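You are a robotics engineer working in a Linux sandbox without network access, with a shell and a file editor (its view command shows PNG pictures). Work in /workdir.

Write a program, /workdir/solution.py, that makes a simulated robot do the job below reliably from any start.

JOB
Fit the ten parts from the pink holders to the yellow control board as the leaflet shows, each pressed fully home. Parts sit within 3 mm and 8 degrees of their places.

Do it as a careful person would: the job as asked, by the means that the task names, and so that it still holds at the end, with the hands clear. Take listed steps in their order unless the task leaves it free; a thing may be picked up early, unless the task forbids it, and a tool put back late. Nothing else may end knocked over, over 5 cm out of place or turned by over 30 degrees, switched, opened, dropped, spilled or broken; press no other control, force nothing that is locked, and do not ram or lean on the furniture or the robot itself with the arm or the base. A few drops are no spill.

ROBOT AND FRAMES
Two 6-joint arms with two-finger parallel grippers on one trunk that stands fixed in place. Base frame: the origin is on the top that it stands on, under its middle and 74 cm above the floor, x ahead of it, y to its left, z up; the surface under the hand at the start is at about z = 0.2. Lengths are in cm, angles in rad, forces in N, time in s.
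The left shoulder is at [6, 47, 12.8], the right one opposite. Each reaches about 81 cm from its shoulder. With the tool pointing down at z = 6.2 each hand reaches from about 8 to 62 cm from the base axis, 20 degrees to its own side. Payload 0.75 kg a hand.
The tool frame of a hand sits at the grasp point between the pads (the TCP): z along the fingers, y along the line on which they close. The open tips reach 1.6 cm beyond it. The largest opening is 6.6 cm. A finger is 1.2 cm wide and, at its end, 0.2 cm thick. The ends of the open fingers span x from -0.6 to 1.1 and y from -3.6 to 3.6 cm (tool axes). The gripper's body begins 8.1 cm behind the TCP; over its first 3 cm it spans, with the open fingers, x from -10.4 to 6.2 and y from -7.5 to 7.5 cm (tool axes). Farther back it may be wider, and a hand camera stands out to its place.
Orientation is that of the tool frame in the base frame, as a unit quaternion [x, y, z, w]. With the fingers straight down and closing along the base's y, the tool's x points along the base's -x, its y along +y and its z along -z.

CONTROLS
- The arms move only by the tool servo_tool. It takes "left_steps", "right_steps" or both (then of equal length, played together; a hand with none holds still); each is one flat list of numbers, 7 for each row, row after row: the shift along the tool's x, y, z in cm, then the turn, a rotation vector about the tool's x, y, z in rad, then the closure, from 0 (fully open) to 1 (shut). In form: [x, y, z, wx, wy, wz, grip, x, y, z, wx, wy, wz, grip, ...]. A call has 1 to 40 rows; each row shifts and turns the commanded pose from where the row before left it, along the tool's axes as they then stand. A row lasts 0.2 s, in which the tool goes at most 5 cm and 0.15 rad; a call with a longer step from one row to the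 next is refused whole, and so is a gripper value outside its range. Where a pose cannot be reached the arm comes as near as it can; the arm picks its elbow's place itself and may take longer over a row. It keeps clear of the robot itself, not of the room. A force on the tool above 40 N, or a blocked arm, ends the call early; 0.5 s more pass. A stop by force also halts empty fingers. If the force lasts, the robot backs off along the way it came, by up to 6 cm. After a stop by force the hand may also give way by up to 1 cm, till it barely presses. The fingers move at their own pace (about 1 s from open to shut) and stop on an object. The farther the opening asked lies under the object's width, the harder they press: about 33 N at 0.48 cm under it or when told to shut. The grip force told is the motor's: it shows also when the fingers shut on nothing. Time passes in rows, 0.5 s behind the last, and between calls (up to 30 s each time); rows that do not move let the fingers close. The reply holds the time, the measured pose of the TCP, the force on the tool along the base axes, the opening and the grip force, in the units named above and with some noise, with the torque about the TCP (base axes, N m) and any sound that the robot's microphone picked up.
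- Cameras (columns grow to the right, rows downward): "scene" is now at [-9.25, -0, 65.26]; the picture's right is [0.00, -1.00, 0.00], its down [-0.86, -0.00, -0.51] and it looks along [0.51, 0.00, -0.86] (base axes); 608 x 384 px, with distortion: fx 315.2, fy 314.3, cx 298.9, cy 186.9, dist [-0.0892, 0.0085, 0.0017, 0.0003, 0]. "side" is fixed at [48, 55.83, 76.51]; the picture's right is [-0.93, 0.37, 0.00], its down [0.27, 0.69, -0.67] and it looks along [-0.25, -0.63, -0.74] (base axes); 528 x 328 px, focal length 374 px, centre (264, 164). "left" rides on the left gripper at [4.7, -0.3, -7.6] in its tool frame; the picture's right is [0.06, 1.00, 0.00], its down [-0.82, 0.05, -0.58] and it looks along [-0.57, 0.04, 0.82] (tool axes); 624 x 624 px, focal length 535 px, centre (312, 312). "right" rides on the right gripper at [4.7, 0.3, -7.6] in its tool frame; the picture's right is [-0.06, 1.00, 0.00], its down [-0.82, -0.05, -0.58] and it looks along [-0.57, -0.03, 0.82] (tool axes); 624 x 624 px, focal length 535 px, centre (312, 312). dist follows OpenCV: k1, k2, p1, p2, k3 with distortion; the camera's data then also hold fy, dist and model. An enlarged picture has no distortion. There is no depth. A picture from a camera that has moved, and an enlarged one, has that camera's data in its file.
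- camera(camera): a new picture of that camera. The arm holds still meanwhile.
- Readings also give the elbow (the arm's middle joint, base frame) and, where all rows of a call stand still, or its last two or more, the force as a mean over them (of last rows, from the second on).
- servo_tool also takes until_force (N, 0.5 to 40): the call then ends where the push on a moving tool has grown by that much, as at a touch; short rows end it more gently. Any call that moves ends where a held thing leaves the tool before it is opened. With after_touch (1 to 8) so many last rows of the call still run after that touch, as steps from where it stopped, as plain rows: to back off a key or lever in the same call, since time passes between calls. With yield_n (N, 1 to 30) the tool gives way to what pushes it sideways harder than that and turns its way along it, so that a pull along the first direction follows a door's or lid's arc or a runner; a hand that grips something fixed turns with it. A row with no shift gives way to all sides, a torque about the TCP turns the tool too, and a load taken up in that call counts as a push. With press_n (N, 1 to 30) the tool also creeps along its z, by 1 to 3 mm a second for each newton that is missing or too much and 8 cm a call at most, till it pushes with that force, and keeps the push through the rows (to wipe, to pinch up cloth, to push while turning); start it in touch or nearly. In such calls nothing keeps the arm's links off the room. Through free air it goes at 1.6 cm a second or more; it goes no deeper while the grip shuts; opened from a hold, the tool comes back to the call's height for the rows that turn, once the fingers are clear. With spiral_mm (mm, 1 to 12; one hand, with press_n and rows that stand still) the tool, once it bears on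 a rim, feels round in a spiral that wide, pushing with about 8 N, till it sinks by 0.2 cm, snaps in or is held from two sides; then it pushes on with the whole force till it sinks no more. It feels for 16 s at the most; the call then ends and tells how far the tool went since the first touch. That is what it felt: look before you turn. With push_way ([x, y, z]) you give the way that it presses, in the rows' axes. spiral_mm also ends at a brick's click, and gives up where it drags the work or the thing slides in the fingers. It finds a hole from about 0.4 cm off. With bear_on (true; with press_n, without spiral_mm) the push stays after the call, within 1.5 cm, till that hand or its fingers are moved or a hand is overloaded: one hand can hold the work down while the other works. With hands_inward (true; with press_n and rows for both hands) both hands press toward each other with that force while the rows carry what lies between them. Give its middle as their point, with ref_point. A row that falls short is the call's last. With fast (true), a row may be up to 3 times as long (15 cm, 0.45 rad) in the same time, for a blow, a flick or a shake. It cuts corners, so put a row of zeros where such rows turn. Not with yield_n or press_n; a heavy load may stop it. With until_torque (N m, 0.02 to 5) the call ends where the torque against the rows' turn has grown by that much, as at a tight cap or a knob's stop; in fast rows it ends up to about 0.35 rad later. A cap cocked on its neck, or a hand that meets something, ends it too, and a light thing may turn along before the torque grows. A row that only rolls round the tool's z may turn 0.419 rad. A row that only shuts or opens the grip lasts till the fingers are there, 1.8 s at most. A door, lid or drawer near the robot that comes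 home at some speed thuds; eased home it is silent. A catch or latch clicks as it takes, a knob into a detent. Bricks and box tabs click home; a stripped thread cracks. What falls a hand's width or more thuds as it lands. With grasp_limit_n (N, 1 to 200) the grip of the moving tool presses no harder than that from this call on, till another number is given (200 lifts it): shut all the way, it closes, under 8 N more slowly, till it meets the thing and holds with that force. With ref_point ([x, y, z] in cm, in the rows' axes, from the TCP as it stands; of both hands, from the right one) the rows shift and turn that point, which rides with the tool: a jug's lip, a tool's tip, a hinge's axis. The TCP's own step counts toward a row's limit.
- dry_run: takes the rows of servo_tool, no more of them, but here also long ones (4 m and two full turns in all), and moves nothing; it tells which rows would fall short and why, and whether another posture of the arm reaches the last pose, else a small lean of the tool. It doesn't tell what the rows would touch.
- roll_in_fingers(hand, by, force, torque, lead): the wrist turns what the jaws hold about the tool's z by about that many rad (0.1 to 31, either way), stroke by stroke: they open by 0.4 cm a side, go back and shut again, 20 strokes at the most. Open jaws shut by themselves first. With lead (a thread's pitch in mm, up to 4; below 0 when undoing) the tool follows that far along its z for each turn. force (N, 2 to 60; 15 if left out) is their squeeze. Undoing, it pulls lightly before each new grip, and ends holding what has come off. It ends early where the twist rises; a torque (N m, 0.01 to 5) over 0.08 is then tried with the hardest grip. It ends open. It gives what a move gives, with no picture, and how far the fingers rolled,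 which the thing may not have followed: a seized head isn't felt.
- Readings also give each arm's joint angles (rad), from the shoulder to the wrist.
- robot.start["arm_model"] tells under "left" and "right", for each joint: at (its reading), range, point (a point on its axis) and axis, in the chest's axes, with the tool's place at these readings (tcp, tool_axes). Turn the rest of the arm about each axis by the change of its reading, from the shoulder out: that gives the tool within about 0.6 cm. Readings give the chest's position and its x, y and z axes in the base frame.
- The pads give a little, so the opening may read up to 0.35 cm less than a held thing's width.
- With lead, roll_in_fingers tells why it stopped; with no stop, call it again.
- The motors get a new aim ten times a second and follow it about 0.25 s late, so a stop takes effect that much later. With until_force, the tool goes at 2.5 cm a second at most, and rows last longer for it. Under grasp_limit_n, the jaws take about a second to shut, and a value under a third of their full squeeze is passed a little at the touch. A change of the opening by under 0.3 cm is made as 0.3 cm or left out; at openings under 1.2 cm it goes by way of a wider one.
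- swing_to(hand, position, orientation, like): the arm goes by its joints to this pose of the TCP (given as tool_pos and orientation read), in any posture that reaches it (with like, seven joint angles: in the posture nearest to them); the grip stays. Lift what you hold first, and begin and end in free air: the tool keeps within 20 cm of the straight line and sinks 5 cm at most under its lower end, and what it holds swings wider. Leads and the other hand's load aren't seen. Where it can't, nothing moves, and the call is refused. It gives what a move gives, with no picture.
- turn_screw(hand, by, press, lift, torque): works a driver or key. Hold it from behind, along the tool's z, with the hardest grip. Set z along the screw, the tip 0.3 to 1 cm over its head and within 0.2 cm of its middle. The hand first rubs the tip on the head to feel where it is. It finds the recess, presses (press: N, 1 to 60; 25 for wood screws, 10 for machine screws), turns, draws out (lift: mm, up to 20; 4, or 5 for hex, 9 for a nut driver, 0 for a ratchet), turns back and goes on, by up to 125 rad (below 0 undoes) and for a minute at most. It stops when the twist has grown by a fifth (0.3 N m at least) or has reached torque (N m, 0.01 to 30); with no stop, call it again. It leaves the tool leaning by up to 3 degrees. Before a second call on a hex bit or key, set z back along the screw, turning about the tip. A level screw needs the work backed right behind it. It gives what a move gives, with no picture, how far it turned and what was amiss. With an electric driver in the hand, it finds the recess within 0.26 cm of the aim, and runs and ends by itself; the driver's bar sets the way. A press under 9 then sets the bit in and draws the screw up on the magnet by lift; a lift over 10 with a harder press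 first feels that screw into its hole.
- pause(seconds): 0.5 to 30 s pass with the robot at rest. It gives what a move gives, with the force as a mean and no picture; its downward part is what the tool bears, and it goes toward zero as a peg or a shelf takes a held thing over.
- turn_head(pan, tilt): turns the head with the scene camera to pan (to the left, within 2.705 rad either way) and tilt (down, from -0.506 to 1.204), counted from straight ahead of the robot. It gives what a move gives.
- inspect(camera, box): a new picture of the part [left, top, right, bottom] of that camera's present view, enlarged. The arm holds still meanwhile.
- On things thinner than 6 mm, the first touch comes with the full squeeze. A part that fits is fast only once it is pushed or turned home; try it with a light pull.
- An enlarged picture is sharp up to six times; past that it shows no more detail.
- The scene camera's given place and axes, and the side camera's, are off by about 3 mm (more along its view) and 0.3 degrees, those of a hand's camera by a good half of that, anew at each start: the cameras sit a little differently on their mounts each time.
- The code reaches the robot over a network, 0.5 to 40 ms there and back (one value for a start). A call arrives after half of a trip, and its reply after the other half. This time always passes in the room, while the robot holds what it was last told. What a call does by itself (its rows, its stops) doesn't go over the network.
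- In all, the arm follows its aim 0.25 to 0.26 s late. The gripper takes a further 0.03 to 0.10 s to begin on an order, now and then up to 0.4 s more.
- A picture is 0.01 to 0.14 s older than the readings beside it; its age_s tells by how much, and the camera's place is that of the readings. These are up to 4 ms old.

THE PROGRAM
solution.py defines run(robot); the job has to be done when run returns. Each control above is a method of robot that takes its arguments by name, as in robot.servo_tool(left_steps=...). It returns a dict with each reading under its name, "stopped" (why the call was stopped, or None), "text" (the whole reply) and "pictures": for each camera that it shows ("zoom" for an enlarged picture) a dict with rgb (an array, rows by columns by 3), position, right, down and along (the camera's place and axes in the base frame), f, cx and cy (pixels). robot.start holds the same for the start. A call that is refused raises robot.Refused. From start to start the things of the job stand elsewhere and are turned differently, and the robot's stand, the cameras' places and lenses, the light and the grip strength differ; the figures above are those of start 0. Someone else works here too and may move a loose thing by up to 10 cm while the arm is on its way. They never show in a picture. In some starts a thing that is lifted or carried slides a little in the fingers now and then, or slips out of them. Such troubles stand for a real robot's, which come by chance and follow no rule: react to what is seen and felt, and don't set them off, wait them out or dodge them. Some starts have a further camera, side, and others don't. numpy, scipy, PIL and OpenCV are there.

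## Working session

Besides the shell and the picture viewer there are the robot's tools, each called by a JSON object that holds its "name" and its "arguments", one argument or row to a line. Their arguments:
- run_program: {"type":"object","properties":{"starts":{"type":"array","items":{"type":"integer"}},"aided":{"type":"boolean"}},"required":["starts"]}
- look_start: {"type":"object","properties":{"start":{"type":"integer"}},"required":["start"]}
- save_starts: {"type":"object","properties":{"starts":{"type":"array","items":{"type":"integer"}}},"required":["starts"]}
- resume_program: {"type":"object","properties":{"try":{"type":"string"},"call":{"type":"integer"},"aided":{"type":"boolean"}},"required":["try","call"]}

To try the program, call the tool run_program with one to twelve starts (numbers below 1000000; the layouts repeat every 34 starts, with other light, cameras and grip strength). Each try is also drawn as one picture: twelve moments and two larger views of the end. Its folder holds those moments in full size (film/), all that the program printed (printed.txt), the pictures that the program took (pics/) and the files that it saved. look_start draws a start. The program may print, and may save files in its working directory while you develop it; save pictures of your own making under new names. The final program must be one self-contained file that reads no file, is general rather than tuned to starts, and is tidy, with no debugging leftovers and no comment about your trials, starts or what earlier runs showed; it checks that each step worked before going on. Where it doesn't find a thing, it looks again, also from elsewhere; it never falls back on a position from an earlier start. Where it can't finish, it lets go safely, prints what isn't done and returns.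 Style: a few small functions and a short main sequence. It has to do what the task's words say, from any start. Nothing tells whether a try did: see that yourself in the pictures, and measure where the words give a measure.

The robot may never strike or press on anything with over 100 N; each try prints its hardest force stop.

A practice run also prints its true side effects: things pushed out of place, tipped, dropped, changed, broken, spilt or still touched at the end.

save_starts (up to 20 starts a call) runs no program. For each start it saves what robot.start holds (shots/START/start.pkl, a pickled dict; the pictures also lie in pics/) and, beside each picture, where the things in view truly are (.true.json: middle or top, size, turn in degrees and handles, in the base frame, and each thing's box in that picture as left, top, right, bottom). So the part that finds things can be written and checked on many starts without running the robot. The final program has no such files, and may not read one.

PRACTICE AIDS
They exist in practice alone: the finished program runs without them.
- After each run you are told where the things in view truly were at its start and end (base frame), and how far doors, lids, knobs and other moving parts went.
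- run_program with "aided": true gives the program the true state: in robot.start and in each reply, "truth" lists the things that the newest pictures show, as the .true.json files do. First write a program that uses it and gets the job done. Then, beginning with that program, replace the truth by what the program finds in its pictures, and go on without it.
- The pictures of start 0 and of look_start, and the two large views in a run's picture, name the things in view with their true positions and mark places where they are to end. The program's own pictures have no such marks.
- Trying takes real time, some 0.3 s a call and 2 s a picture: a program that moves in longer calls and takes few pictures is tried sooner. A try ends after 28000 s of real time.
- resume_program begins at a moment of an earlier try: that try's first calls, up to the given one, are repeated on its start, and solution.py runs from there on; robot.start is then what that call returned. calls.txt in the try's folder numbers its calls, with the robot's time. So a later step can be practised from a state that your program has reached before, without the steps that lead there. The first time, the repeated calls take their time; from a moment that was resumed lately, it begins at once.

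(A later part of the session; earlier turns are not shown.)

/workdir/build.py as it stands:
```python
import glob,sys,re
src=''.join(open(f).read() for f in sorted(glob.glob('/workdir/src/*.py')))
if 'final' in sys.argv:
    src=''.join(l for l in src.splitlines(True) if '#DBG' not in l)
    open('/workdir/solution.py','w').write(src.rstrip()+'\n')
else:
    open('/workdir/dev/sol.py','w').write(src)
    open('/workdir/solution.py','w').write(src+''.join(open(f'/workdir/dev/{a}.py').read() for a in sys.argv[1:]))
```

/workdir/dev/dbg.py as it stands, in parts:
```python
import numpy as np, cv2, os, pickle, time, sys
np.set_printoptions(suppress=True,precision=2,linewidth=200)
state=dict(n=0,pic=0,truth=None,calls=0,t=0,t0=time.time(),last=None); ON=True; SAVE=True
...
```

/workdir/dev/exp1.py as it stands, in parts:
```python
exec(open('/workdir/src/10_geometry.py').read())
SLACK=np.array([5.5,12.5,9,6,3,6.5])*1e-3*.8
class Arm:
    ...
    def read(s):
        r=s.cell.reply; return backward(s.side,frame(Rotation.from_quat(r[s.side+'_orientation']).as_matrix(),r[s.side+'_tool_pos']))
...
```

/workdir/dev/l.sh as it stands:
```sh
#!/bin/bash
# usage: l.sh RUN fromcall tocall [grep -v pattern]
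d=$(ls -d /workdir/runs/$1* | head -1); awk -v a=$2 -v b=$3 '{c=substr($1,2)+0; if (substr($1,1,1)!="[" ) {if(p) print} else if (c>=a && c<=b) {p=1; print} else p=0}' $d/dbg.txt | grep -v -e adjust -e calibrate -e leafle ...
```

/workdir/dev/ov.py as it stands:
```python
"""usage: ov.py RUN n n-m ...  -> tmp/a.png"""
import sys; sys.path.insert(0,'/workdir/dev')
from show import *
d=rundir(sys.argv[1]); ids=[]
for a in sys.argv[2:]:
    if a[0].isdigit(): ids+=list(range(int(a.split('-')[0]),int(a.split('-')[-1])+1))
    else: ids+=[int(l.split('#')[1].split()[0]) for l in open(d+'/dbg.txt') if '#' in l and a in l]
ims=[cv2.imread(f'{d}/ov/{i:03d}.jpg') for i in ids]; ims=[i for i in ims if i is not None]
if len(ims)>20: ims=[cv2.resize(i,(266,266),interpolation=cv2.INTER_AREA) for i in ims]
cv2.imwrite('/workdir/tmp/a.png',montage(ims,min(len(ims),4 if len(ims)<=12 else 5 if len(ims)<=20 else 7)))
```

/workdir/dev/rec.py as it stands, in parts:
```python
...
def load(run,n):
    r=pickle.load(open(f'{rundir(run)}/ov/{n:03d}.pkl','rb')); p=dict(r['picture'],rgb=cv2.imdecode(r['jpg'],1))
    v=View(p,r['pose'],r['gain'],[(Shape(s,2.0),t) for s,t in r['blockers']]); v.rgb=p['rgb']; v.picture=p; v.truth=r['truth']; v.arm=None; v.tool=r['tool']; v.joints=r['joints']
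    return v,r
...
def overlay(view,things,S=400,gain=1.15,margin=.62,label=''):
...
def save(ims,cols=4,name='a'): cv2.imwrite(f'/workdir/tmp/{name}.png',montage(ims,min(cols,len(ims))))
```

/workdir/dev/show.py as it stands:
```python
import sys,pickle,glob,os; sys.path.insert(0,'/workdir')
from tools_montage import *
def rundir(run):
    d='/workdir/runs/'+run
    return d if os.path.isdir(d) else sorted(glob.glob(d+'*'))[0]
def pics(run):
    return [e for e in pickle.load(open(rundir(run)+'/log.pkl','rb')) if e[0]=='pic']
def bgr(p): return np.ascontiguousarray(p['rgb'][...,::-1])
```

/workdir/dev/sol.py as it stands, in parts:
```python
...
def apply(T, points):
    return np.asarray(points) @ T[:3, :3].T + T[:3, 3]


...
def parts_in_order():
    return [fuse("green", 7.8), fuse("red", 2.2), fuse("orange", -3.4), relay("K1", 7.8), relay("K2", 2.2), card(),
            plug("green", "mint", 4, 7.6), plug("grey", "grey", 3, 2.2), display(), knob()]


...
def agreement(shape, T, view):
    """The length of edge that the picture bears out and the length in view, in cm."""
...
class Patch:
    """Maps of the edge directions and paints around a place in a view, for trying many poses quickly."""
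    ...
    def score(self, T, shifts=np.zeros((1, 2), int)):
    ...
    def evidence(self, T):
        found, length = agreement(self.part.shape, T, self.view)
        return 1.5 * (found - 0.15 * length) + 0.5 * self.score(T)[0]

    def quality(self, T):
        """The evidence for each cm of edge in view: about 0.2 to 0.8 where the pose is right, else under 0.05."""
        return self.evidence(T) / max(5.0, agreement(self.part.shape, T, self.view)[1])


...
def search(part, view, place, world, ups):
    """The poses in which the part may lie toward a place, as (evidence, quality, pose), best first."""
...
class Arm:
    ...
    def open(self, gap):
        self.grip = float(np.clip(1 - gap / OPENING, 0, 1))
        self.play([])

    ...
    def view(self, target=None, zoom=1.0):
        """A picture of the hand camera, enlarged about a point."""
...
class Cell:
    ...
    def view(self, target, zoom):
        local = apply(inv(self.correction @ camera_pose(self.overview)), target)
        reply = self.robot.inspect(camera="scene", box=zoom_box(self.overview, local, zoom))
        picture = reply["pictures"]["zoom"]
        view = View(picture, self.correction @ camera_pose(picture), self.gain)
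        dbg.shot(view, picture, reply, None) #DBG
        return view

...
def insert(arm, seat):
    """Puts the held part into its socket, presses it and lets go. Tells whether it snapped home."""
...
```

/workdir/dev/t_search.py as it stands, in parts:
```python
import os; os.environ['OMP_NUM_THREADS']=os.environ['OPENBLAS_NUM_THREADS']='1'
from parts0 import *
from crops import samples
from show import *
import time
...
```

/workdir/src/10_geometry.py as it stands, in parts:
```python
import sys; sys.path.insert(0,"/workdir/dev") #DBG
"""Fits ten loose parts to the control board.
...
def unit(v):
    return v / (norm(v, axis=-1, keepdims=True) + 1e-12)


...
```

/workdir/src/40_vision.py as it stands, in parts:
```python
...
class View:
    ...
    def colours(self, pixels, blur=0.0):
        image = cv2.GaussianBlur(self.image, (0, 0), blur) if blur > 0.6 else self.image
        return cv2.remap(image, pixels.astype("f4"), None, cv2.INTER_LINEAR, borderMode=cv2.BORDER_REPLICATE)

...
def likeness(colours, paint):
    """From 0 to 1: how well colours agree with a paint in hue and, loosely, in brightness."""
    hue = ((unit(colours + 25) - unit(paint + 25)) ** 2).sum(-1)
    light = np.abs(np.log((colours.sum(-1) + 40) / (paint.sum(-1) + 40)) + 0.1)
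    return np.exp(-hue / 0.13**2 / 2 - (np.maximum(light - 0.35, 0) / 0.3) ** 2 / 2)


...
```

View /workdir/tmp/a.png

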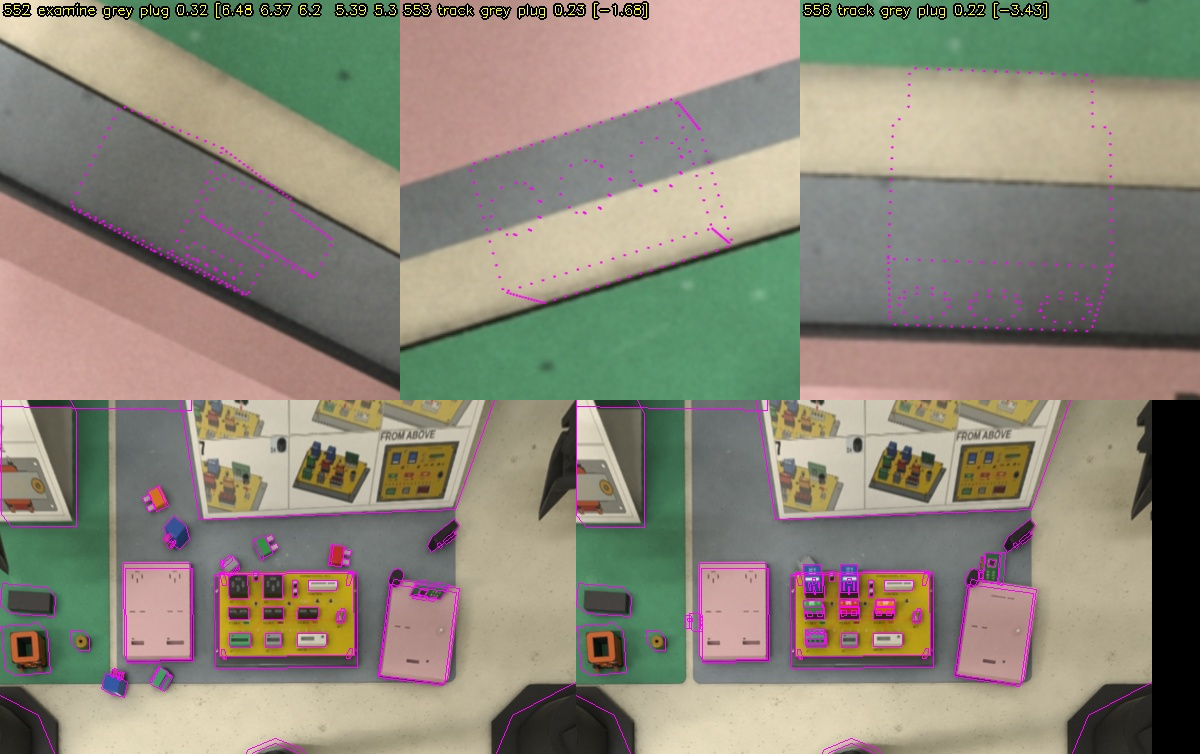

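```bash
cd /workdir && W=150 dev/l.sh 028_start1 345 425 "held\|stock"; echo; W=150 dev/l.sh 028_start1 465 640 "held\|stock"
```

```text
346 REPLY right None ['heard: snap']
347 push 20 [0.2, 1.0, 17.6] [32.06 -5.13 6.05] False
348 push 28 [-0.8, -1.5, 28.3] [32.07 -5.11 6.03] False
349 push 35 [-2.9, -5.0, 31.1] [32.06 -5.1 6.03] False
350 push 35 [-2.9, -4.4, 31.8] [32.06 -5.1 6.03]
354 #154 STANDING orange fuse 0.00 0.88 [-0. 0.01 0. -0. 0. 0. ]
366 CK part3_366 call 366
366 plans [('left', 4.5)]
369 #161 examine relay K1 0.27 [8.43 6.54 4.66 4.15 -0.08] true [48.1, 27.1, 1.5] err [0.28 0.02 -0.11] yaw 94 tilt 91/90
371 #162 track relay K1 0.32 [-4.58 -3.38 -2.89] true [48.1, 27.1, 1.5] err [0.24 0.03 -0.11] yaw -170 tilt 90/90
371 #163 track relay K1 0.26 [-8.27 -5.18 -5.57] true [48.1, 27.1, 1.5] err [0.31 0.01 -0.15] yaw 130 tilt 90/90
371 #164 track relay K1 0.32 [-8.27 -5.18 -5.57] true [48.1, 27.1, 1.5] err [0.24 0.03 -0.11] yaw -165 tilt 90/90
371 plans [('left', 8.1)]
371 pick left 8.12 2.60 4.00 [0. 1. -0.] [0. -0.9 1. ]
377 #165 track relay K1 0.46 [-14.17 -9.65 -8.73] true [48.1, 27.1, 1.5] err [0.2 0. -0.05] yaw 165 tilt 90/90
380 #166 track relay K1 0.32 [-19.19 -13.49 -11.66] true [48.1, 27.1, 1.5] err [0.22 0.01 -0.05] yaw 120 tilt 90/90
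382 grasp [0.04 -0.04 0.1 -0. -0. -0. ]
383 gap 2.48 2.60
386 #167 track relay K1 0.18 [-23.5 -16.62 -13.96] true [47.4, 27.4, 7.1] err [0.2 0.01 -0.08] yaw -9 tilt 92/91
386 SETBACK the relay K1 has to be taken anew from the table
387 PUT DOWN relay K1 [14.98 0.44 2.51] [0. 0.01 -1. ] [-0. -1. 0.]
406 CK part3_406 call 406
406 plans [('left', 8.1), ('right', 2.6)]
409 #176 examine relay K1 0.06 [2.14 -0.91 -2.64 -3.56 -3.64] true [14.5, -0.2, 1.3] err [0.33 0.22 -0.01] yaw 179 tilt 91/90
411 #177 track relay K1 0.33 [-3.33 -2.93 -2.33] true [14.5, -0.2, 1.3] err [0.22 0.22 -0.23] yaw -83 tilt 90/90
411 #178 track relay K1 0.08 [-5.96 -5.33 -5.1 ] true [14.5, -0.2, 1.3] err [0.27 0.37 -0.19] yaw -140 tilt 92/90
411 #179 track relay K1 0.33 [-5.96 -5.33 -5.1 ] true [14.5, -0.2, 1.3] err [0.23 0.23 -0.21] yaw -88 tilt 90/90
411 plans [('left', 8.2), ('right', 2.6)]
411 pick right 2.61 2.60 4.00 [0. 1. -0.] [0. -1.5 1.5]
415 #180 track relay K1 0.47 [-11.71 -10.93 -10.5 ] true [14.5, -0.2, 1.3] err [0.34 0.27 -0.09] yaw -71 tilt 90/90
418 #181 track relay K1 0.39 [-17.6 -15.91 -16.51] true [14.5, -0.2, 1.3] err [0.32 0.25 -0.11] yaw 0 tilt 90/90
420 grasp [0.05 0. 0.01 -0. -0.01 -0. ]
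421 gap 2.48 2.60
424 #182 track relay K1 0.27 [-23.14 -21.13 -21.13] true [14.4, -0.8, 7.2] err [0.29 0.24 -0.17] yaw -4 tilt 92/92
424 meeting 1.59 2.60 [0. 0. -1.] [-0.25 0. 2.8 ] [15. 0. 9.]

466 #195 STANDING relay K1 -0.09 0.26 [0. -0. -0.09 0. 0. 0. ]
476 CK part4_476 call 476
476 plans [('left', 9.0), ('right', 3.6)]
479 #200 examine relay K2 0.17 [6. 5.85 5.64 2.09 1.06] true [46.9, -5.1, 1.5] err [0.34 -0.3 -0.2 ] yaw -91 tilt 94/90
481 #201 track relay K2 0.32 [-3.07 -2.06 -0.77] true [46.9, -5.1, 1.5] err [0.17 -0.19 -0.53] yaw -91 tilt 90/90
481 #202 track relay K2 0.31 [-7.56 -6.15 -4.79] true [46.9, -5.1, 1.5] err [0.32 -0.12 -0.43] yaw -130 tilt 91/90
481 #203 track relay K2 0.32 [-7.56 -6.15 -4.79] true [46.9, -5.1, 1.5] err [0.18 -0.19 -0.51] yaw -97 tilt 90/90
481 plans [('left', 9.0), ('right', 3.6)]
481 pick right 3.60 2.60 4.00 [0. 0.92 0.39] [0. -1.37 0.94]
486 #204 track relay K2 0.30 [-12.94 -10.15 -9.9 ] true [46.9, -5.1, 1.5] err [0.31 -0.19 -0.3 ] yaw -167 tilt 92/90
489 #205 track relay K2 0.22 [-17.38 -13.39 -13.81] true [46.9, -5.1, 1.5] err [0.27 -0.2 -0.27] yaw -176 tilt 93/90
491 grasp [0.01 0.03 0.06 -0. -0.01 0. ]
492 gap 2.48 2.60
495 #206 track relay K2 0.20 [-23.04 -18.13 -18.81] true [46.5, -6.0, 7.3] err [0.27 -0.17 -0.28] yaw 22 tilt 92/91
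495 meeting 1.87 2.60 [0.2 0. -0.98] [-0.55 0. 2.69] [15. 0. 9.]
498 #207 track relay K2 0.14 [-23.04 -18.13 -18.81] true [16.0, 0.0, 9.2] err [0.01 0.24 -0.01] yaw -0 tilt 73/73
502 #208 track relay K2 0.26 [-28.92 -24.45 -24.89] true [15.9, -0.1, 9.3] err [0.26 -0.06 -0.13] yaw -0 tilt 72/73
506 #209 track relay K2 0.17 [-34.62 -29.84 -30.25] true [15.9, -0.1, 9.3] err [0.29 -0.07 -0.09] yaw -0 tilt 73/73
508 grasp [0.05 0.07 -0.04 0. -0. 0. ]
509 gap 2.48 2.60
512 #210 track relay K2 -0.04 [-37.97 -32.54 -33.71] true [15.9, -0.1, 9.3] err [0.22 -0.09 -0.05] yaw -1 tilt 72/72
512 SETBACK the relay K2 sits askew in the fingers
512 SETBACK while clearing no clear way for the right arm
512 SETBACK while clearing no clear way for the right arm
512 SETBACK while clearing no clear way for the right arm
513 SETBACK while clearing no room to lay the relay K2 down
514 SETBACK while clearing no room to lay the relay K2 down
515 SETBACK while clearing no room to lay the relay K2 down
524 CK part4_524 call 524
525 #213 STANDING relay K2 0.87 -0.29 [0. 0. 0.87 -0. 0. -0. ]
526 REPLY left None ['heard: thud']
577 #214 scout relay K2 5.67 0.25 [30.17 35.83 1.2 ] true [30.0, 36.1, 2.0] err [0.37 0.37 -0.51] yaw 91 tilt 92/180
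577 plans [('left', 4.1)]
580 #215 examine relay K2 0.35 [7.19 5.47 5.26 4.95 3.26] true [30.0, 36.1, 2.0] err [0.23 0.02 -0.02] yaw -0 tilt 179/180
582 #216 track relay K2 0.29 [-3.7 -3.26 -3.4 ] true [30.0, 36.1, 2.0] err [0.19 -0.1 0. ] yaw -0 tilt 178/180
582 #217 track relay K2 0.34 [-5.38 -5.09 -5.59] true [30.0, 36.1, 2.0] err [0.23 0.02 -0.03] yaw -0 tilt 180/180
582 #218 track relay K2 0.29 [-5.38 -5.09 -5.59] true [30.0, 36.1, 2.0] err [0.2 -0.07 -0.03] yaw -0 tilt 180/180
582 plans [('left', 3.6)]
582 pick left 3.56 2.60 4.00 [0. 0.19 0.98] [0. -0.54 -0.2 ]
587 #219 track relay K2 0.33 [-8.04 -7.43 -8.18] true [30.0, 36.1, 2.0] err [0.26 -0.03 -0.03] yaw -0 tilt 179/180
589 #220 track relay K2 0.15 [-10.55 -9.59 -10.42] true [30.0, 36.1, 2.0] err [0.27 -0.04 -0.06] yaw -1 tilt 178/180
590 grasp [0.06 -0.03 -0.05 0. -0. -0.01]
591 gap 2.48 2.60
594 #221 track relay K2 0.10 [-12.95 -11.73 -13.21] true [29.4, 35.8, 8.7] err [0.27 -0.01 -0.06] yaw -0 tilt 178/179
594 meeting 2.08 2.60 [0.2 0. -0.98] [-0.47 0. 2.3 ] [17. 0. 14.]
596 #222 track relay K2 -0.05 [-12.95 -11.73 -13.21] true [16.3, 0.0, 13.9] err [0.27 -0.14 -0.14] yaw 3 tilt 85/86
596 SETBACK the relay K2 sits askew in the fingers
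597 PUT DOWN relay K2 [14.74 0.45 2.94] [0.09 -0.15 -0.99] [-0. 0. -1.]
615 CK part4_615 call 615
615 plans [('left', 8.1), ('right', 8.1)]
618 #230 examine relay K2 0.25 [7.42 3.21 2.88 2.6 1.55] 
620 #231 track relay K2 0.15 [-2.31 -2.52 -2.61] 
620 #232 track relay K2 0.27 [-6.95 -6.26 -6.66] 
620 #233 track relay K2 0.14 [-6.95 -6.26 -6.66] 
620 plans [('left', 8.1), ('right', 8.1)]
620 pick left 8.10 2.60 4.00 [0. 0. 1.] [0. 0.25 0.4 ]
624 #234 track relay K2 0.35 [-10.89 -9.47 -9.82] 
627 #235 track relay K2 0.35 [-15.26 -13.18 -13.52] 
629 grasp [0.03 0.07 -0.07 -0. 0. -0. ]
630 gap 2.48 2.60
633 #236 track relay K2 0.35 [-20.66 -17.31 -17.72] true [15.1, 0.5, 7.7] err [0.3 0.08 -0.23] yaw 0 tilt 178/178
633 SETBACK the relay K2 has to be taken anew from the table
634 PUT DOWN relay K2 [14.99 -0.17 2.19] [-0. 0.01 -1. ] [-0. 0. -1.]
```

```bash
cd /workdir && python3 dev/ov.py 028_start1 161 167 176 178 203 207 209 210 221 222 231 236
```

```text
(no output)
```

View /workdir/tmp/a.png

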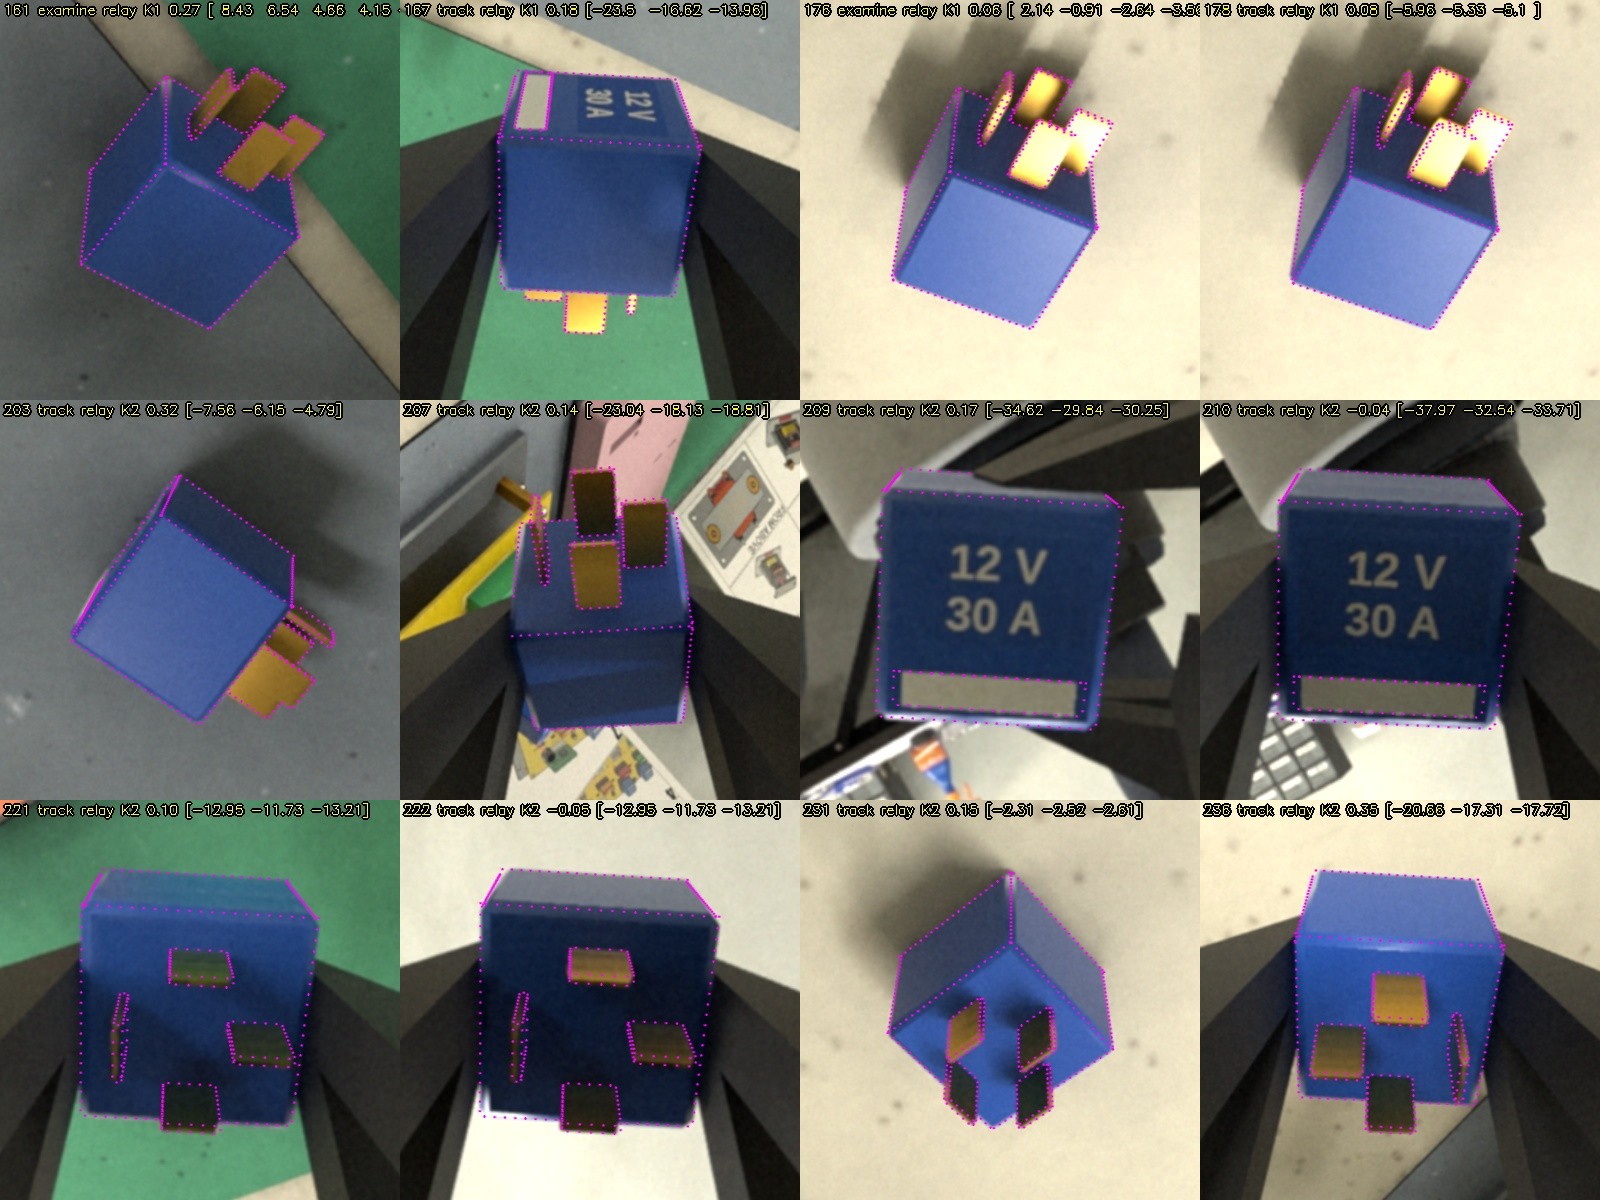

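```bash
cd /workdir && du -sh runs/028_start1/*/ ; W=170 dev/l.sh 028_start0 329 352 "held"; grep -n -e "missed" -e REPLY runs/028_start1/dbg.txt | grep -v snap | cut -c1-220
```

```text
3.0M	runs/028_start1/film/
350M	runs/028_start1/ov/
348M	runs/028_start1/pics/
329 stock {'controller card': (30.6, -24.6, 3.2), 'green plug': (17.4, 19.0, 1.0), 'display': (40.9, -28.1, 1.2), 'orange fuse': (47.7, 20.3, 0.6), 'relay K2': (41.1, 16.
329 CK part2_329 call 329
329 plans [('left', 2.3)]
332 #160 examine orange fuse 0.59 [15.89 6.27 0.79 -0.03 -0.05] true [47.6, 20.1, 0.6] err [0.17 0.26 -0.19] yaw 0 tilt 90/88
334 #161 track orange fuse 0.80 [] true [47.6, 20.1, 0.6] err [0.29 0.23 -0.29] yaw -1 tilt 84/88
334 #162 track orange fuse 0.56 [] true [47.6, 20.1, 0.6] err [0.28 0.23 -0.32] yaw -1 tilt 87/88
334 #163 track orange fuse 0.75 [] true [47.6, 20.1, 0.6] err [0.29 0.24 -0.29] yaw -0 tilt 84/88
334 plans [('left', 2.4)]
334 pick left 2.37 2.90 4.30 [-0.99 0. -0.1 ] [1.28 0. 0.95]
338 #164 track orange fuse 0.82 [] true [47.6, 20.1, 0.6] err [0.33 0.2 -0.32] yaw -0 tilt 84/88
340 #165 track orange fuse -0.45 [] true [49.3, 25.4, 0.6] err [-1. -5.13 -0.38] yaw 0 tilt 84/88
340 SETBACK lost sight of the orange fuse
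350 stock {'controller card': (30.6, -24.6, 3.2), 'green plug': (17.4, 19.0, 1.0), 'display': (40.9, -28.1, 1.2), 'orange fuse': (49.4, 25.7, 0.6), 'relay K2': (41.1, 16.
350 CK part2_350 call 350
350 plans [('left', 2.3)]
486:[526 728s 767r] REPLY left None ['heard: thud']
962:[1056 1461s 1442r] REPLY right None ['heard: thud']
1172:[1285 1750s 1737r] SETBACK missed the grey plug
1396:[1475 1970s 1961r] REPLY right stopped in row 4 (right hand): the force on the tool passed its limit at 42 N (the readings are from after the stop); the commanded pose is now the measured one []
1431:[1537 2061s 2042r] SETBACK missed the knob
```

```bash
cd /workdir && W=190 dev/l.sh 028_start1 1250 1300 "held"; echo; W=190 dev/l.sh 028_start1 1468 1590 "held"; echo;  W=190 dev/l.sh 028_start1 1035 1060 "held"
```

```text
1253 stock {'display': (24.0, -18.2, 1.0), 'knob': (30.7, -34.0, 1.2), 'grey plug': (19.5, 9.0, 1.3), 'relay K2': (15.1, -0.0, 1.9)} [] 4
1253 CK part7_1253 call 1253
1253 plans [('left', 3.1), ('right', 4.3)]
1256 #461 examine grey plug 0.56 [11.29 8.06 4.41 4.25 4.21] true [19.3, 9.0, 1.1] err [0.27 0.29 0.2 ] yaw 23 tilt 89/90
1258 #462 track grey plug 0.62 [-4.08] true [19.3, 9.0, 1.1] err [0.19 -0.12 0.15] yaw 36 tilt 90/90
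1258 #463 track grey plug 0.57 [-7.46] true [19.3, 9.0, 1.1] err [0.25 0.19 0.11] yaw 12 tilt 88/90
1258 #464 track grey plug 0.62 [-7.46] true [19.3, 9.0, 1.1] err [0.21 -0.1 0.09] yaw 27 tilt 89/90
1258 plans [('left', 3.1), ('right', 4.4)]
1258 pick left 3.14 1.40 2.80 [0. 0.98 0.19] [0. -1.58 0.29]
1262 #465 track grey plug 0.48 [-9.09] true [19.3, 9.0, 1.1] err [0.27 0. 0. ] yaw 70 tilt 90/90
1264 #466 track grey plug 0.47 [-11.] true [19.3, 9.0, 1.1] err [0.27 -0.04 -0.05] yaw 130 tilt 91/90
1267 grasp [-0.03 0.01 -0.08 0.01 0. 0.01]
1268 gap 1.27 1.40
1271 #467 track grey plug 0.47 [-13.93] true [19.4, 9.8, 7.8] err [0.2 -0.09 -0.04] yaw -46 tilt 92/90
1271 meeting 1.84 1.40 [0. 0. -1.] [0. -0.25 2.15] [15. 0. 9.]
1273 #468 track grey plug 0.51 [-13.93] true [14.8, -0.7, 10.0] err [0.39 -0.07 0.01] yaw 1 tilt 66/67
1278 #469 track grey plug 0.74 [-18.64] true [14.8, -0.6, 9.9] err [0.32 -0.22 -0.11] yaw -2 tilt 67/67
1280 #470 track grey plug 0.66 [-22.28] true [14.8, -0.6, 9.9] err [0.28 -0.16 -0.12] yaw -2 tilt 68/67
1283 grasp [-0.04 0.05 0.1 -0. 0. 0. ]
1284 gap 1.86 1.40
1285 SETBACK missed the grey plug
1290 PUT DOWN grey plug [13.5 8.8 4.63] [0.84 -0.5 -0.21] [0. 0. -1.]

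1468 #546 track display 0.79 [-7.07] true [27.5, -6.0, 4.7] err [0.17 -0.05 -0.47] yaw 0 tilt 0/2
1468 seat 0.36 [-0.1 -0.04 -0.09] off [-0.04 -0.03 -0.09] [0.1 -0.3 -0.4]
1468 DIVE [0. 0.] 3 [0. -0.02 0.11] 0.09 [1.0, 3.4, 4.4]
1470 #547 track display 0.79 [-7.07] true [27.5, -6.0, 4.3] err [0.16 -0.05 -0.45] yaw -0 tilt 1/2
1470 seat 0.33 [-0.11 -0.06 -0.08] off [-0.04 -0.01 -0.48] [0.2 -0.51 -0.13]
1470 DIVE2 0.48
1471 push 17 [-2.6, -3.5, 17.4] [27.72 -6.01 2.58] False
1472 push 22 [-4.7, -7.0, 25.1] [27.71 -6.01 2.57] False
1473 push 27 [-1.6, -4.0, 32.1] [27.71 -6.01 2.56] False
1474 push 32 [1.3, -1.7, 36.8] [27.71 -6. 2.55] False
1475 REPLY right stopped in row 4 (right hand): the force on the tool passed its limit at 42 N (the readings are from after the stop); the commanded pose is now the measured one []
1475 push 36 [-5.0, -6.0, -2.4] [27.72 -6.03 2.59] False
1479 #548 STANDING display 0.06 0.63 [-0.03 -0.01 0.06 0.01 -0.05 0. ]
1491 REPLY right None ['heard: snap']
1491 push 20 [0.8, 1.2, 19.2] [27.7 -5.76 4.9 ] True
1492 push 20 [2.8, 4.6, 20.7] [27.7 -5.76 4.89]
1496 #549 STANDING display -0.05 0.84 [-0.05 -0.01 -0.05 0. -0.03 -0. ]
1504 stock {'knob': (30.7, -34.0, 1.2), 'relay K2': (14.9, 0.0, 1.9)} [] 4
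1504 CK part9_1504 call 1504
1504 plans [('right', 5.8)]
1507 #552 examine knob 0.81 [9.47 6.72 6.33 4.87 4.78] true [30.8, -34.3, 1.0] err [0.04 -0.19 0.02] yaw -179 tilt 90/90
1509 #553 track knob 1.09 [-5.5] true [30.8, -34.3, 1.0] err [-0.02 -0. -0.18] yaw 179 tilt 90/90
1509 #554 track knob 0.84 [-11.78] true [30.8, -34.3, 1.0] err [0.03 -0.12 -0.08] yaw -180 tilt 90/90
1509 #555 track knob 1.09 [-11.78] true [30.8, -34.3, 1.0] err [-0.02 0. -0.17] yaw 179 tilt 90/90
1509 plans [('right', 5.7)]
1509 pick right 5.72 2.01 3.40 [-1. 0. -0.01] [1.4 -0. 0.56]
1514 #556 track knob 0.95 [-13.76] true [30.8, -34.3, 1.0] err [-0.08 -0.06 -0.22] yaw 180 tilt 90/90
1516 #557 track knob 0.97 [-17.05] true [30.8, -34.3, 1.0] err [-0.07 -0.01 -0.19] yaw 179 tilt 90/90
1520 grasp [0.03 -0.02 -0. -0. 0. 0. ]
1521 gap 1.83 2.01
1524 #558 track knob 1.17 [-21.86] true [30.7, -34.6, 8.0] err [-0.05 -0.1 -0.14] yaw 180 tilt 90/90
1524 meeting 4.38 2.01 [0.39 -0. -0.92] [-0.73 0. 1.88] [15. 0. 9.]
1526 #559 track knob 0.94 [-21.86] true [15.3, 0.0, 9.4] err [0.12 0.11 -0.14] yaw 66 tilt 63/63
1530 #560 track knob 0.82 [-24.92] true [15.3, 0.1, 9.4] err [0.42 -0.04 -0.01] yaw 66 tilt 63/63
1533 #561 track knob 0.89 [-30.01] true [15.3, 0.1, 9.4] err [0.44 -0.02 0.01] yaw 66 tilt 63/63
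1535 grasp [-0.01 0.03 -0.01 0. -0. -0. ]
1536 gap 2.82 2.01
1537 SETBACK missed the knob
1542 PUT DOWN knob [15.33 -8.03 2.36] [-0. -0. -1.] [1. -0. 0.]
1556 stock {'knob': (15.1, -8.0, 1.2), 'relay K2': (14.9, 0.0, 1.9)} [] 4
1556 CK part9_1556 call 1556
1556 plans [('left', 4.1), ('right', 5.7)]
1559 #565 examine knob 0.84 [9.85 7. 5.35 4.81 3.95] true [15.0, -8.1, 1.0] err [0.45 0.04 -0.04] yaw 180 tilt 90/90
1561 #566 track knob 1.03 [-5.6] true [15.0, -8.1, 1.0] err [0.3 0.01 -0.24] yaw -180 tilt 89/90
1561 #567 track knob 0.87 [-10.81] true [15.0, -8.1, 1.0] err [0.37 -0.02 -0.19] yaw -180 tilt 90/90
1561 #568 track knob 1.03 [-10.81] true [15.0, -8.1, 1.0] err [0.3 0.01 -0.24] yaw -180 tilt 89/90
1561 plans [('left', 4.4), ('right', 5.7)]
1561 pick left 4.40 2.01 3.40 [-1. 0. -0.02] [1.15 -0. 0.71]
1565 #569 track knob 0.81 [-14.39] true [15.0, -8.1, 1.0] err [0.37 -0.07 -0.21] yaw -180 tilt 90/90
1567 #570 track knob 0.82 [-19.37] true [15.0, -8.1, 1.0] err [0.41 -0.05 -0.24] yaw -180 tilt 90/90
1568 grasp [0.08 0.04 0.08 0. -0. 0. ]
1569 gap 1.77 2.01
1572 #571 track knob 1.04 [-24.25] true [14.9, -7.4, 6.2] err [0.32 -0.07 -0.23] yaw 178 tilt 89/89
1572 meeting 2.04 2.01 [0. 0. -1.] [0. -0.25 2.15] [15. 0. 9.]
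1574 #572 track knob 1.03 [-24.25] true [14.6, -0.2, 9.4] err [0.36 -0.1 -0.06] yaw 110 tilt 24/24
1578 #573 track knob 0.76 [-27.01] true [14.6, -0.2, 9.5] err [0.11 0.36 0.15] yaw 110 tilt 24/24
1580 #574 track knob 0.71 [-30.51] true [14.6, -0.2, 9.5] err [0.09 0.38 0.16] yaw 110 tilt 24/24
1582 grasp [-0.08 0.08 0.03 0. 0. -0. ]
1583 gap 1.83 2.01
1586 #575 track knob 0.70 [-34.97] true [14.6, -0.2, 9.4] err [0.12 0.28 0.1 ] yaw 111 tilt 24/24
1588 CK hover9 call 1588
1589 #576 track knob 0.57 [-34.97] true [31.1, -11.0, 8.7] err [0.28 0.01 -0.08] yaw 110 tilt 1/1
1589 seat 0.32 [-0.02 0.01 -0.04] off [-0.23 -0.21 3.11] [-0.6 -0.09 0.13]

1035 #378 track controller card 0.43 [-8.85] true [36.4, -7.9, 6.8] err [0.02 0.12 -0.17] yaw 0 tilt 1/7
1035 seat 0.31 [-0.1 -0.04 -0.08] off [-0.14 -0.01 0.92] [-1.26 0.32 -0.95]
1037 #379 track controller card 0.40 [-8.85] true [36.4, -7.8, 6.0] err [0.07 0.1 -0.14] yaw -0 tilt 0/6
1037 seat 0.33 [-0.09 -0.04 -0.06] off [-0.07 0.09 0.12] [-0.32 -0.02 -0.06]
1039 #380 track controller card 0.43 [-8.85] true [36.2, -8.0, 6.5] err [0.12 0.13 -0.09] yaw 0 tilt 2/7
1039 seat 0.44 [-0.08 -0.03 -0.04] off [-0.26 -0.14 0.65] [-1.86 0.56 0.23]
1041 #381 track controller card 0.54 [-8.85] true [36.2, -7.7, 6.0] err [0.09 0.08 -0.11] yaw -0 tilt 0/5
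1041 seat 0.36 [-0.1 -0.02 -0.04] off [-0.23 0.15 0.13] [-0.47 -0.21 0.08]
1043 #382 track controller card 0.36 [-8.85] true [36.2, -8.0, 6.5] err [0.13 0.15 -0.11] yaw -0 tilt 2/5
1043 seat 0.43 [-0.07 -0.04 -0.05] off [-0.25 -0.12 0.65] [-2.1 0.39 -0.08]
1045 #383 track controller card 0.41 [-8.85] true [36.5, -7.9, 6.0] err [0.1 0.09 -0.08] yaw -0 tilt 1/5
1045 seat 0.37 [-0.09 -0.04 -0.06] off [0.06 0.01 0.18] [0.57 -0.08 0.08]
1047 #384 track controller card 0.41 [-8.85] true [36.5, -7.9, 5.9] err [0.11 0.13 -0.07] yaw -0 tilt 1/5
1047 seat 0.37 [-0.1 -0.03 -0.07] off [0.08 0.07 0.1 ] [1.44 -0.37 0.01]
1047 DIVE [0. 0.] 3 [0.06 0.01 -0.07] -0.10 [5.3, 6.6, 4.6]
1047 SETBACK the controller card does not go in
1048 PUT DOWN controller card [13.95 -9. 7.71] [0.87 0.49 0. ] [1. 0. 0.]
1056 REPLY right None ['heard: thud']
```

```bash
cd /workdir
cat > dev/t_q.py <<'EOF'
import sys,re,time; sys.path.insert(0,'/workdir/dev')
from rec import *
parts={p.name:p for p in parts_in_order()}
def labelled(run,step=1):
    out=[]; seen=0
    for l in open(rundir(run)+'/dbg.txt'):
        m=re.search(r'#(\d+) (sighting|examine|scout|track) (.*?) -?\d+\.\d\d',l)
        if not m or 'err' not in l: continue
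        err=np.array([float(x) for x in re.search(r'err \[(.*?)\]',l).group(1).split()]); t=re.search(r'tilt (\d+)/(\d+)',l)
        e=norm(err-[.25,.1,-.15]); good=e<.6 and abs(int(t.group(1))-int(t.group(2)))<12
        if not good and e<2: continue
        if m.group(2)=='track' and good:
            seen+=1
            if seen%step: continue
        out.append((int(m.group(1)),m.group(2),m.group(3),good))
    return out
if __name__=='__main__':
    rows=[]
    for run in sys.argv[1:]:
        for n,kind,name,good in labelled(run,5):
            v,r=load(run,n); part=parts[name]; T=r['T'][0]
            if kind=='sighting': v.blockers=v.blockers[:1]
            patch=Patch(part,v,apply(T,part.middle),.5)
            rows.append((run,n,kind,name,good,patch.quality(T),patch.evidence(T)))
    pickle.dump(rows,open('/workdir/tmp/q.pkl','wb'))
    for name in parts:
        for kinds in (('sighting',),('examine','scout','track')):
            g=sorted(r[5] for r in rows if r[3]==name and r[4] and r[2] in kinds); b=sorted(r[5] for r in rows if r[3]==name and not r[4] and r[2] in kinds)
            print(f'{name:16s}{kinds[0]:9s} good',len(g),np.array(g[:3]),f'{np.median(g) if g else 0:.2f}',' bad',len(b),np.array(b[-4:]))
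EOF
time python3 dev/t_q.py 028_start0 028_start1
```

```text
green fuse      sighting  good 2 [0.68 0.72] 0.70  bad 6 [0.26 0.28 0.31 0.32]
green fuse      examine   good 9 [0.27 0.33 0.33] 0.55  bad 0 []
red fuse        sighting  good 2 [0.76 0.77] 0.76  bad 3 [0.02 0.34 0.34]
red fuse        examine   good 19 [0.34 0.35 0.36] 0.42  bad 0 []
orange fuse     sighting  good 3 [0.76 0.79 0.87] 0.79  bad 12 [0.07 0.15 0.46 0.46]
orange fuse     examine   good 13 [0.46 0.48 0.48] 0.61  bad 1 [-0.45]
relay K1        sighting  good 9 [0.41 0.41 0.41] 0.56  bad 0 []
relay K1        examine   good 24 [0.04 0.07 0.12] 0.38  bad 0 []
relay K2        sighting  good 14 [0.28 0.31 0.31] 0.41  bad 0 []
relay K2        examine   good 34 [0.06 0.1  0.12] 0.17  bad 0 []
controller card sighting  good 8 [0.55 0.57 0.67] 0.69  bad 57 [0.01 0.06 0.13 0.2 ]
controller card examine   good 73 [0.18 0.29 0.34] 0.52  bad 1 [-0.35]
green plug      sighting  good 2 [0.9 0.9] 0.90  bad 23 [0.32 0.34 0.38 0.45]
green plug      examine   good 11 [0.32 0.32 0.32] 0.43  bad 0 []
grey plug       sighting  good 5 [0.53 0.53 0.54] 0.54  bad 21 [0.34 0.35 0.35 0.37]
grey plug       examine   good 10 [0.38 0.42 0.42] 0.48  bad 105 [0.34 0.36 0.47 0.52]
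display         sighting  good 12 [0.41 0.41 0.41] 0.41  bad 65 [0.57 0.62 0.63 0.64]
display         examine   good 13 [0.34 0.43 0.46] 0.75  bad 0 []
knob            sighting  good 4 [0.99 1.02 1.24] 1.13  bad 71 [0.68 0.69 0.73 0.76]
knob            examine   good 15 [0.48 0.53 0.54] 0.80  bad 0 []
real	0m48.075s
user	1m28.957s
sys	0m0.993s
```

```bash
cd /workdir && cp -r src old/src_ctx5a && python3 - <<'EOF'
import re
p='src/10_geometry.py'; s=open(p).read()
s=s.replace('import sys; sys.path.insert(0,"/workdir/dev") #DBG','import sys,os; sys.path.insert(0,"/workdir/dev"); os.environ["OMP_NUM_THREADS"]=os.environ["OPENBLAS_NUM_THREADS"]="1" #DBG')
open(p,'w').write(s)
p='dev/dbg.py'; s=open(p).read()
s=s.replace("import numpy as np, cv2, os, pickle, time, sys\n","import os; os.environ['OMP_NUM_THREADS']=os.environ['OPENBLAS_NUM_THREADS']='1'\nimport numpy as np, cv2, pickle, time, sys\ncv2.setNumThreads(1)\n")
s=s.replace("""{time.time()-state['t0']:.0f}r] \"""","""{time.time()-state['t0']:.0f}r{time.process_time():.0f}] \"""")
s=s.replace("cv2.imencode('.png',view.rgb)[1]","cv2.imencode('.jpg',view.rgb,[cv2.IMWRITE_JPEG_QUALITY,97,cv2.IMWRITE_JPEG_SAMPLING_FACTOR,cv2.IMWRITE_JPEG_SAMPLING_FACTOR_444])[1]")
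open(p,'w').write(s)
p='src/40_vision.py'; s=open(p).read()
s=s.replace('''    """From 0 to 1: how well colours agree with a paint in hue and, loosely, in brightness."""
    hue = ((unit(colours + 25) - unit(paint + 25)) ** 2).sum(-1)
    light = np.abs(np.log((colours.sum(-1) + 40) / (paint.sum(-1) + 40)) + 0.1)
''','''    """From 0 to 1: how well colours agree with a paint. The more vivid the paint, the less its shading counts."""
    pale = (0.25 + 0.75 * paint.min(-1) / paint.max(-1))[..., None]
    paint = paint * np.clip(colours.sum(-1, keepdims=True) / paint.sum(-1, keepdims=True), pale, pale**-0.3)
    hue = ((unit(colours + 25) - unit(paint + 25)) ** 2).sum(-1)
    light = np.abs(np.log((colours.sum(-1) + 40) / (paint.sum(-1) + 40)) + 0.1)
''')
s=s.replace('''    """The length of edge that the picture bears out and the length in view, in cm."""''','''    """The length of edge that the picture bears out, counted only as far as it runs all ways, and the length in view."""''')
s=s.replace('''    return lengths @ (weights * np.exp(-error**2 / 2)) / scale, lengths.sum() / scale
''','''    found, shown = [np.linalg.det(normals.T * (lengths * share) @ normals) for share in (weights * np.exp(-error**2 / 2), 1)]
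    return np.sqrt(max(found, 0) / (shown + 1e-6)) * lengths.sum() / scale, lengths.sum() / scale
''')
open(p,'w').write(s)
EOF
python3 build.py; time python3 dev/t_q.py 028_start0 028_start1
```

```text
green fuse      sighting  good 2 [0.67 0.7 ] 0.68  bad 6 [0.21 0.22 0.23 0.25]
green fuse      examine   good 9 [0.37 0.41 0.44] 0.58  bad 0 []
red fuse        sighting  good 2 [0.73 0.74] 0.73  bad 3 [-0.01  0.3   0.3 ]
red fuse        examine   good 19 [0.43 0.44 0.47] 0.55  bad 0 []
orange fuse     sighting  good 3 [0.73 0.78 0.9 ] 0.78  bad 12 [0.04 0.09 0.46 0.46]
orange fuse     examine   good 13 [0.47 0.59 0.61] 0.65  bad 1 [-0.45]
relay K1        sighting  good 9 [0.4  0.46 0.46] 0.58  bad 0 []
relay K1        examine   good 24 [0.05 0.1  0.17] 0.36  bad 0 []
relay K2        sighting  good 14 [0.25 0.28 0.29] 0.46  bad 0 []
relay K2        examine   good 34 [0.08 0.12 0.12] 0.25  bad 0 []
controller card sighting  good 8 [0.55 0.57 0.62] 0.66  bad 57 [0.02 0.03 0.09 0.22]
controller card examine   good 73 [0.25 0.34 0.37] 0.51  bad 1 [-0.35]
green plug      sighting  good 2 [0.84 0.95] 0.89  bad 23 [0.26 0.28 0.37 0.38]
green plug      examine   good 11 [0.43 0.43 0.45] 0.55  bad 0 []
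grey plug       sighting  good 5 [0.54 0.54 0.55] 0.55  bad 21 [0.27 0.28 0.28 0.31]
grey plug       examine   good 10 [0.41 0.46 0.5 ] 0.54  bad 105 [0.32 0.32 0.32 0.35]
display         sighting  good 12 [0.42 0.42 0.42] 0.42  bad 65 [0.39 0.39 0.4  0.42]
display         examine   good 13 [0.39 0.45 0.49] 0.67  bad 0 []
knob            sighting  good 4 [0.98 1.05 1.23] 1.14  bad 71 [0.41 0.41 0.43 0.51]
knob            examine   good 15 [0.46 0.51 0.52] 0.81  bad 0 []
real	0m54.205s
user	0m53.114s
sys	0m1.048s
```

```bash
cd /workdir && cat > dev/t_q2.py <<'EOF'
import sys; sys.path.insert(0,'/workdir/dev')
from rec import *
parts={p.name:p for p in parts_in_order()}
rows=pickle.load(open('/workdir/tmp/q.pkl','rb')); ims=[]
pick=[]
for name,kind,good,k in (('grey plug','t',False,3),('grey plug','s',False,1),('display','s',False,2),('knob','s',False,2),('orange fuse','s',False,1),('green plug','s',False,1),('relay K1','t',True,2),('relay K2','t',True,3)):
    r=sorted([r for r in rows if r[3]==name and (r[2]=='sighting')==(kind=='s') and r[4]==good],key=lambda r:r[5]*(1 if good else -1)); pick+=r[:k*2:2]
for run,n,kind,name,good,q,e in pick:
    v,r=load(run,n); part=parts[name]; T=r['T'][0]; f,l=agreement(part.shape,T,v); s=Patch(part,v,apply(T,part.middle),.5).score(T)[0]
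    ims.append(overlay(v,[(part.shape,T)],S=300,margin=.8,label=f'{n} {name} q{q:.2f} f{f/l:.2f} s{s/l:.2f} l{l:.0f}'))
save(ims,5)
EOF
python3 dev/t_q2.py
```

```text
(no output)
```

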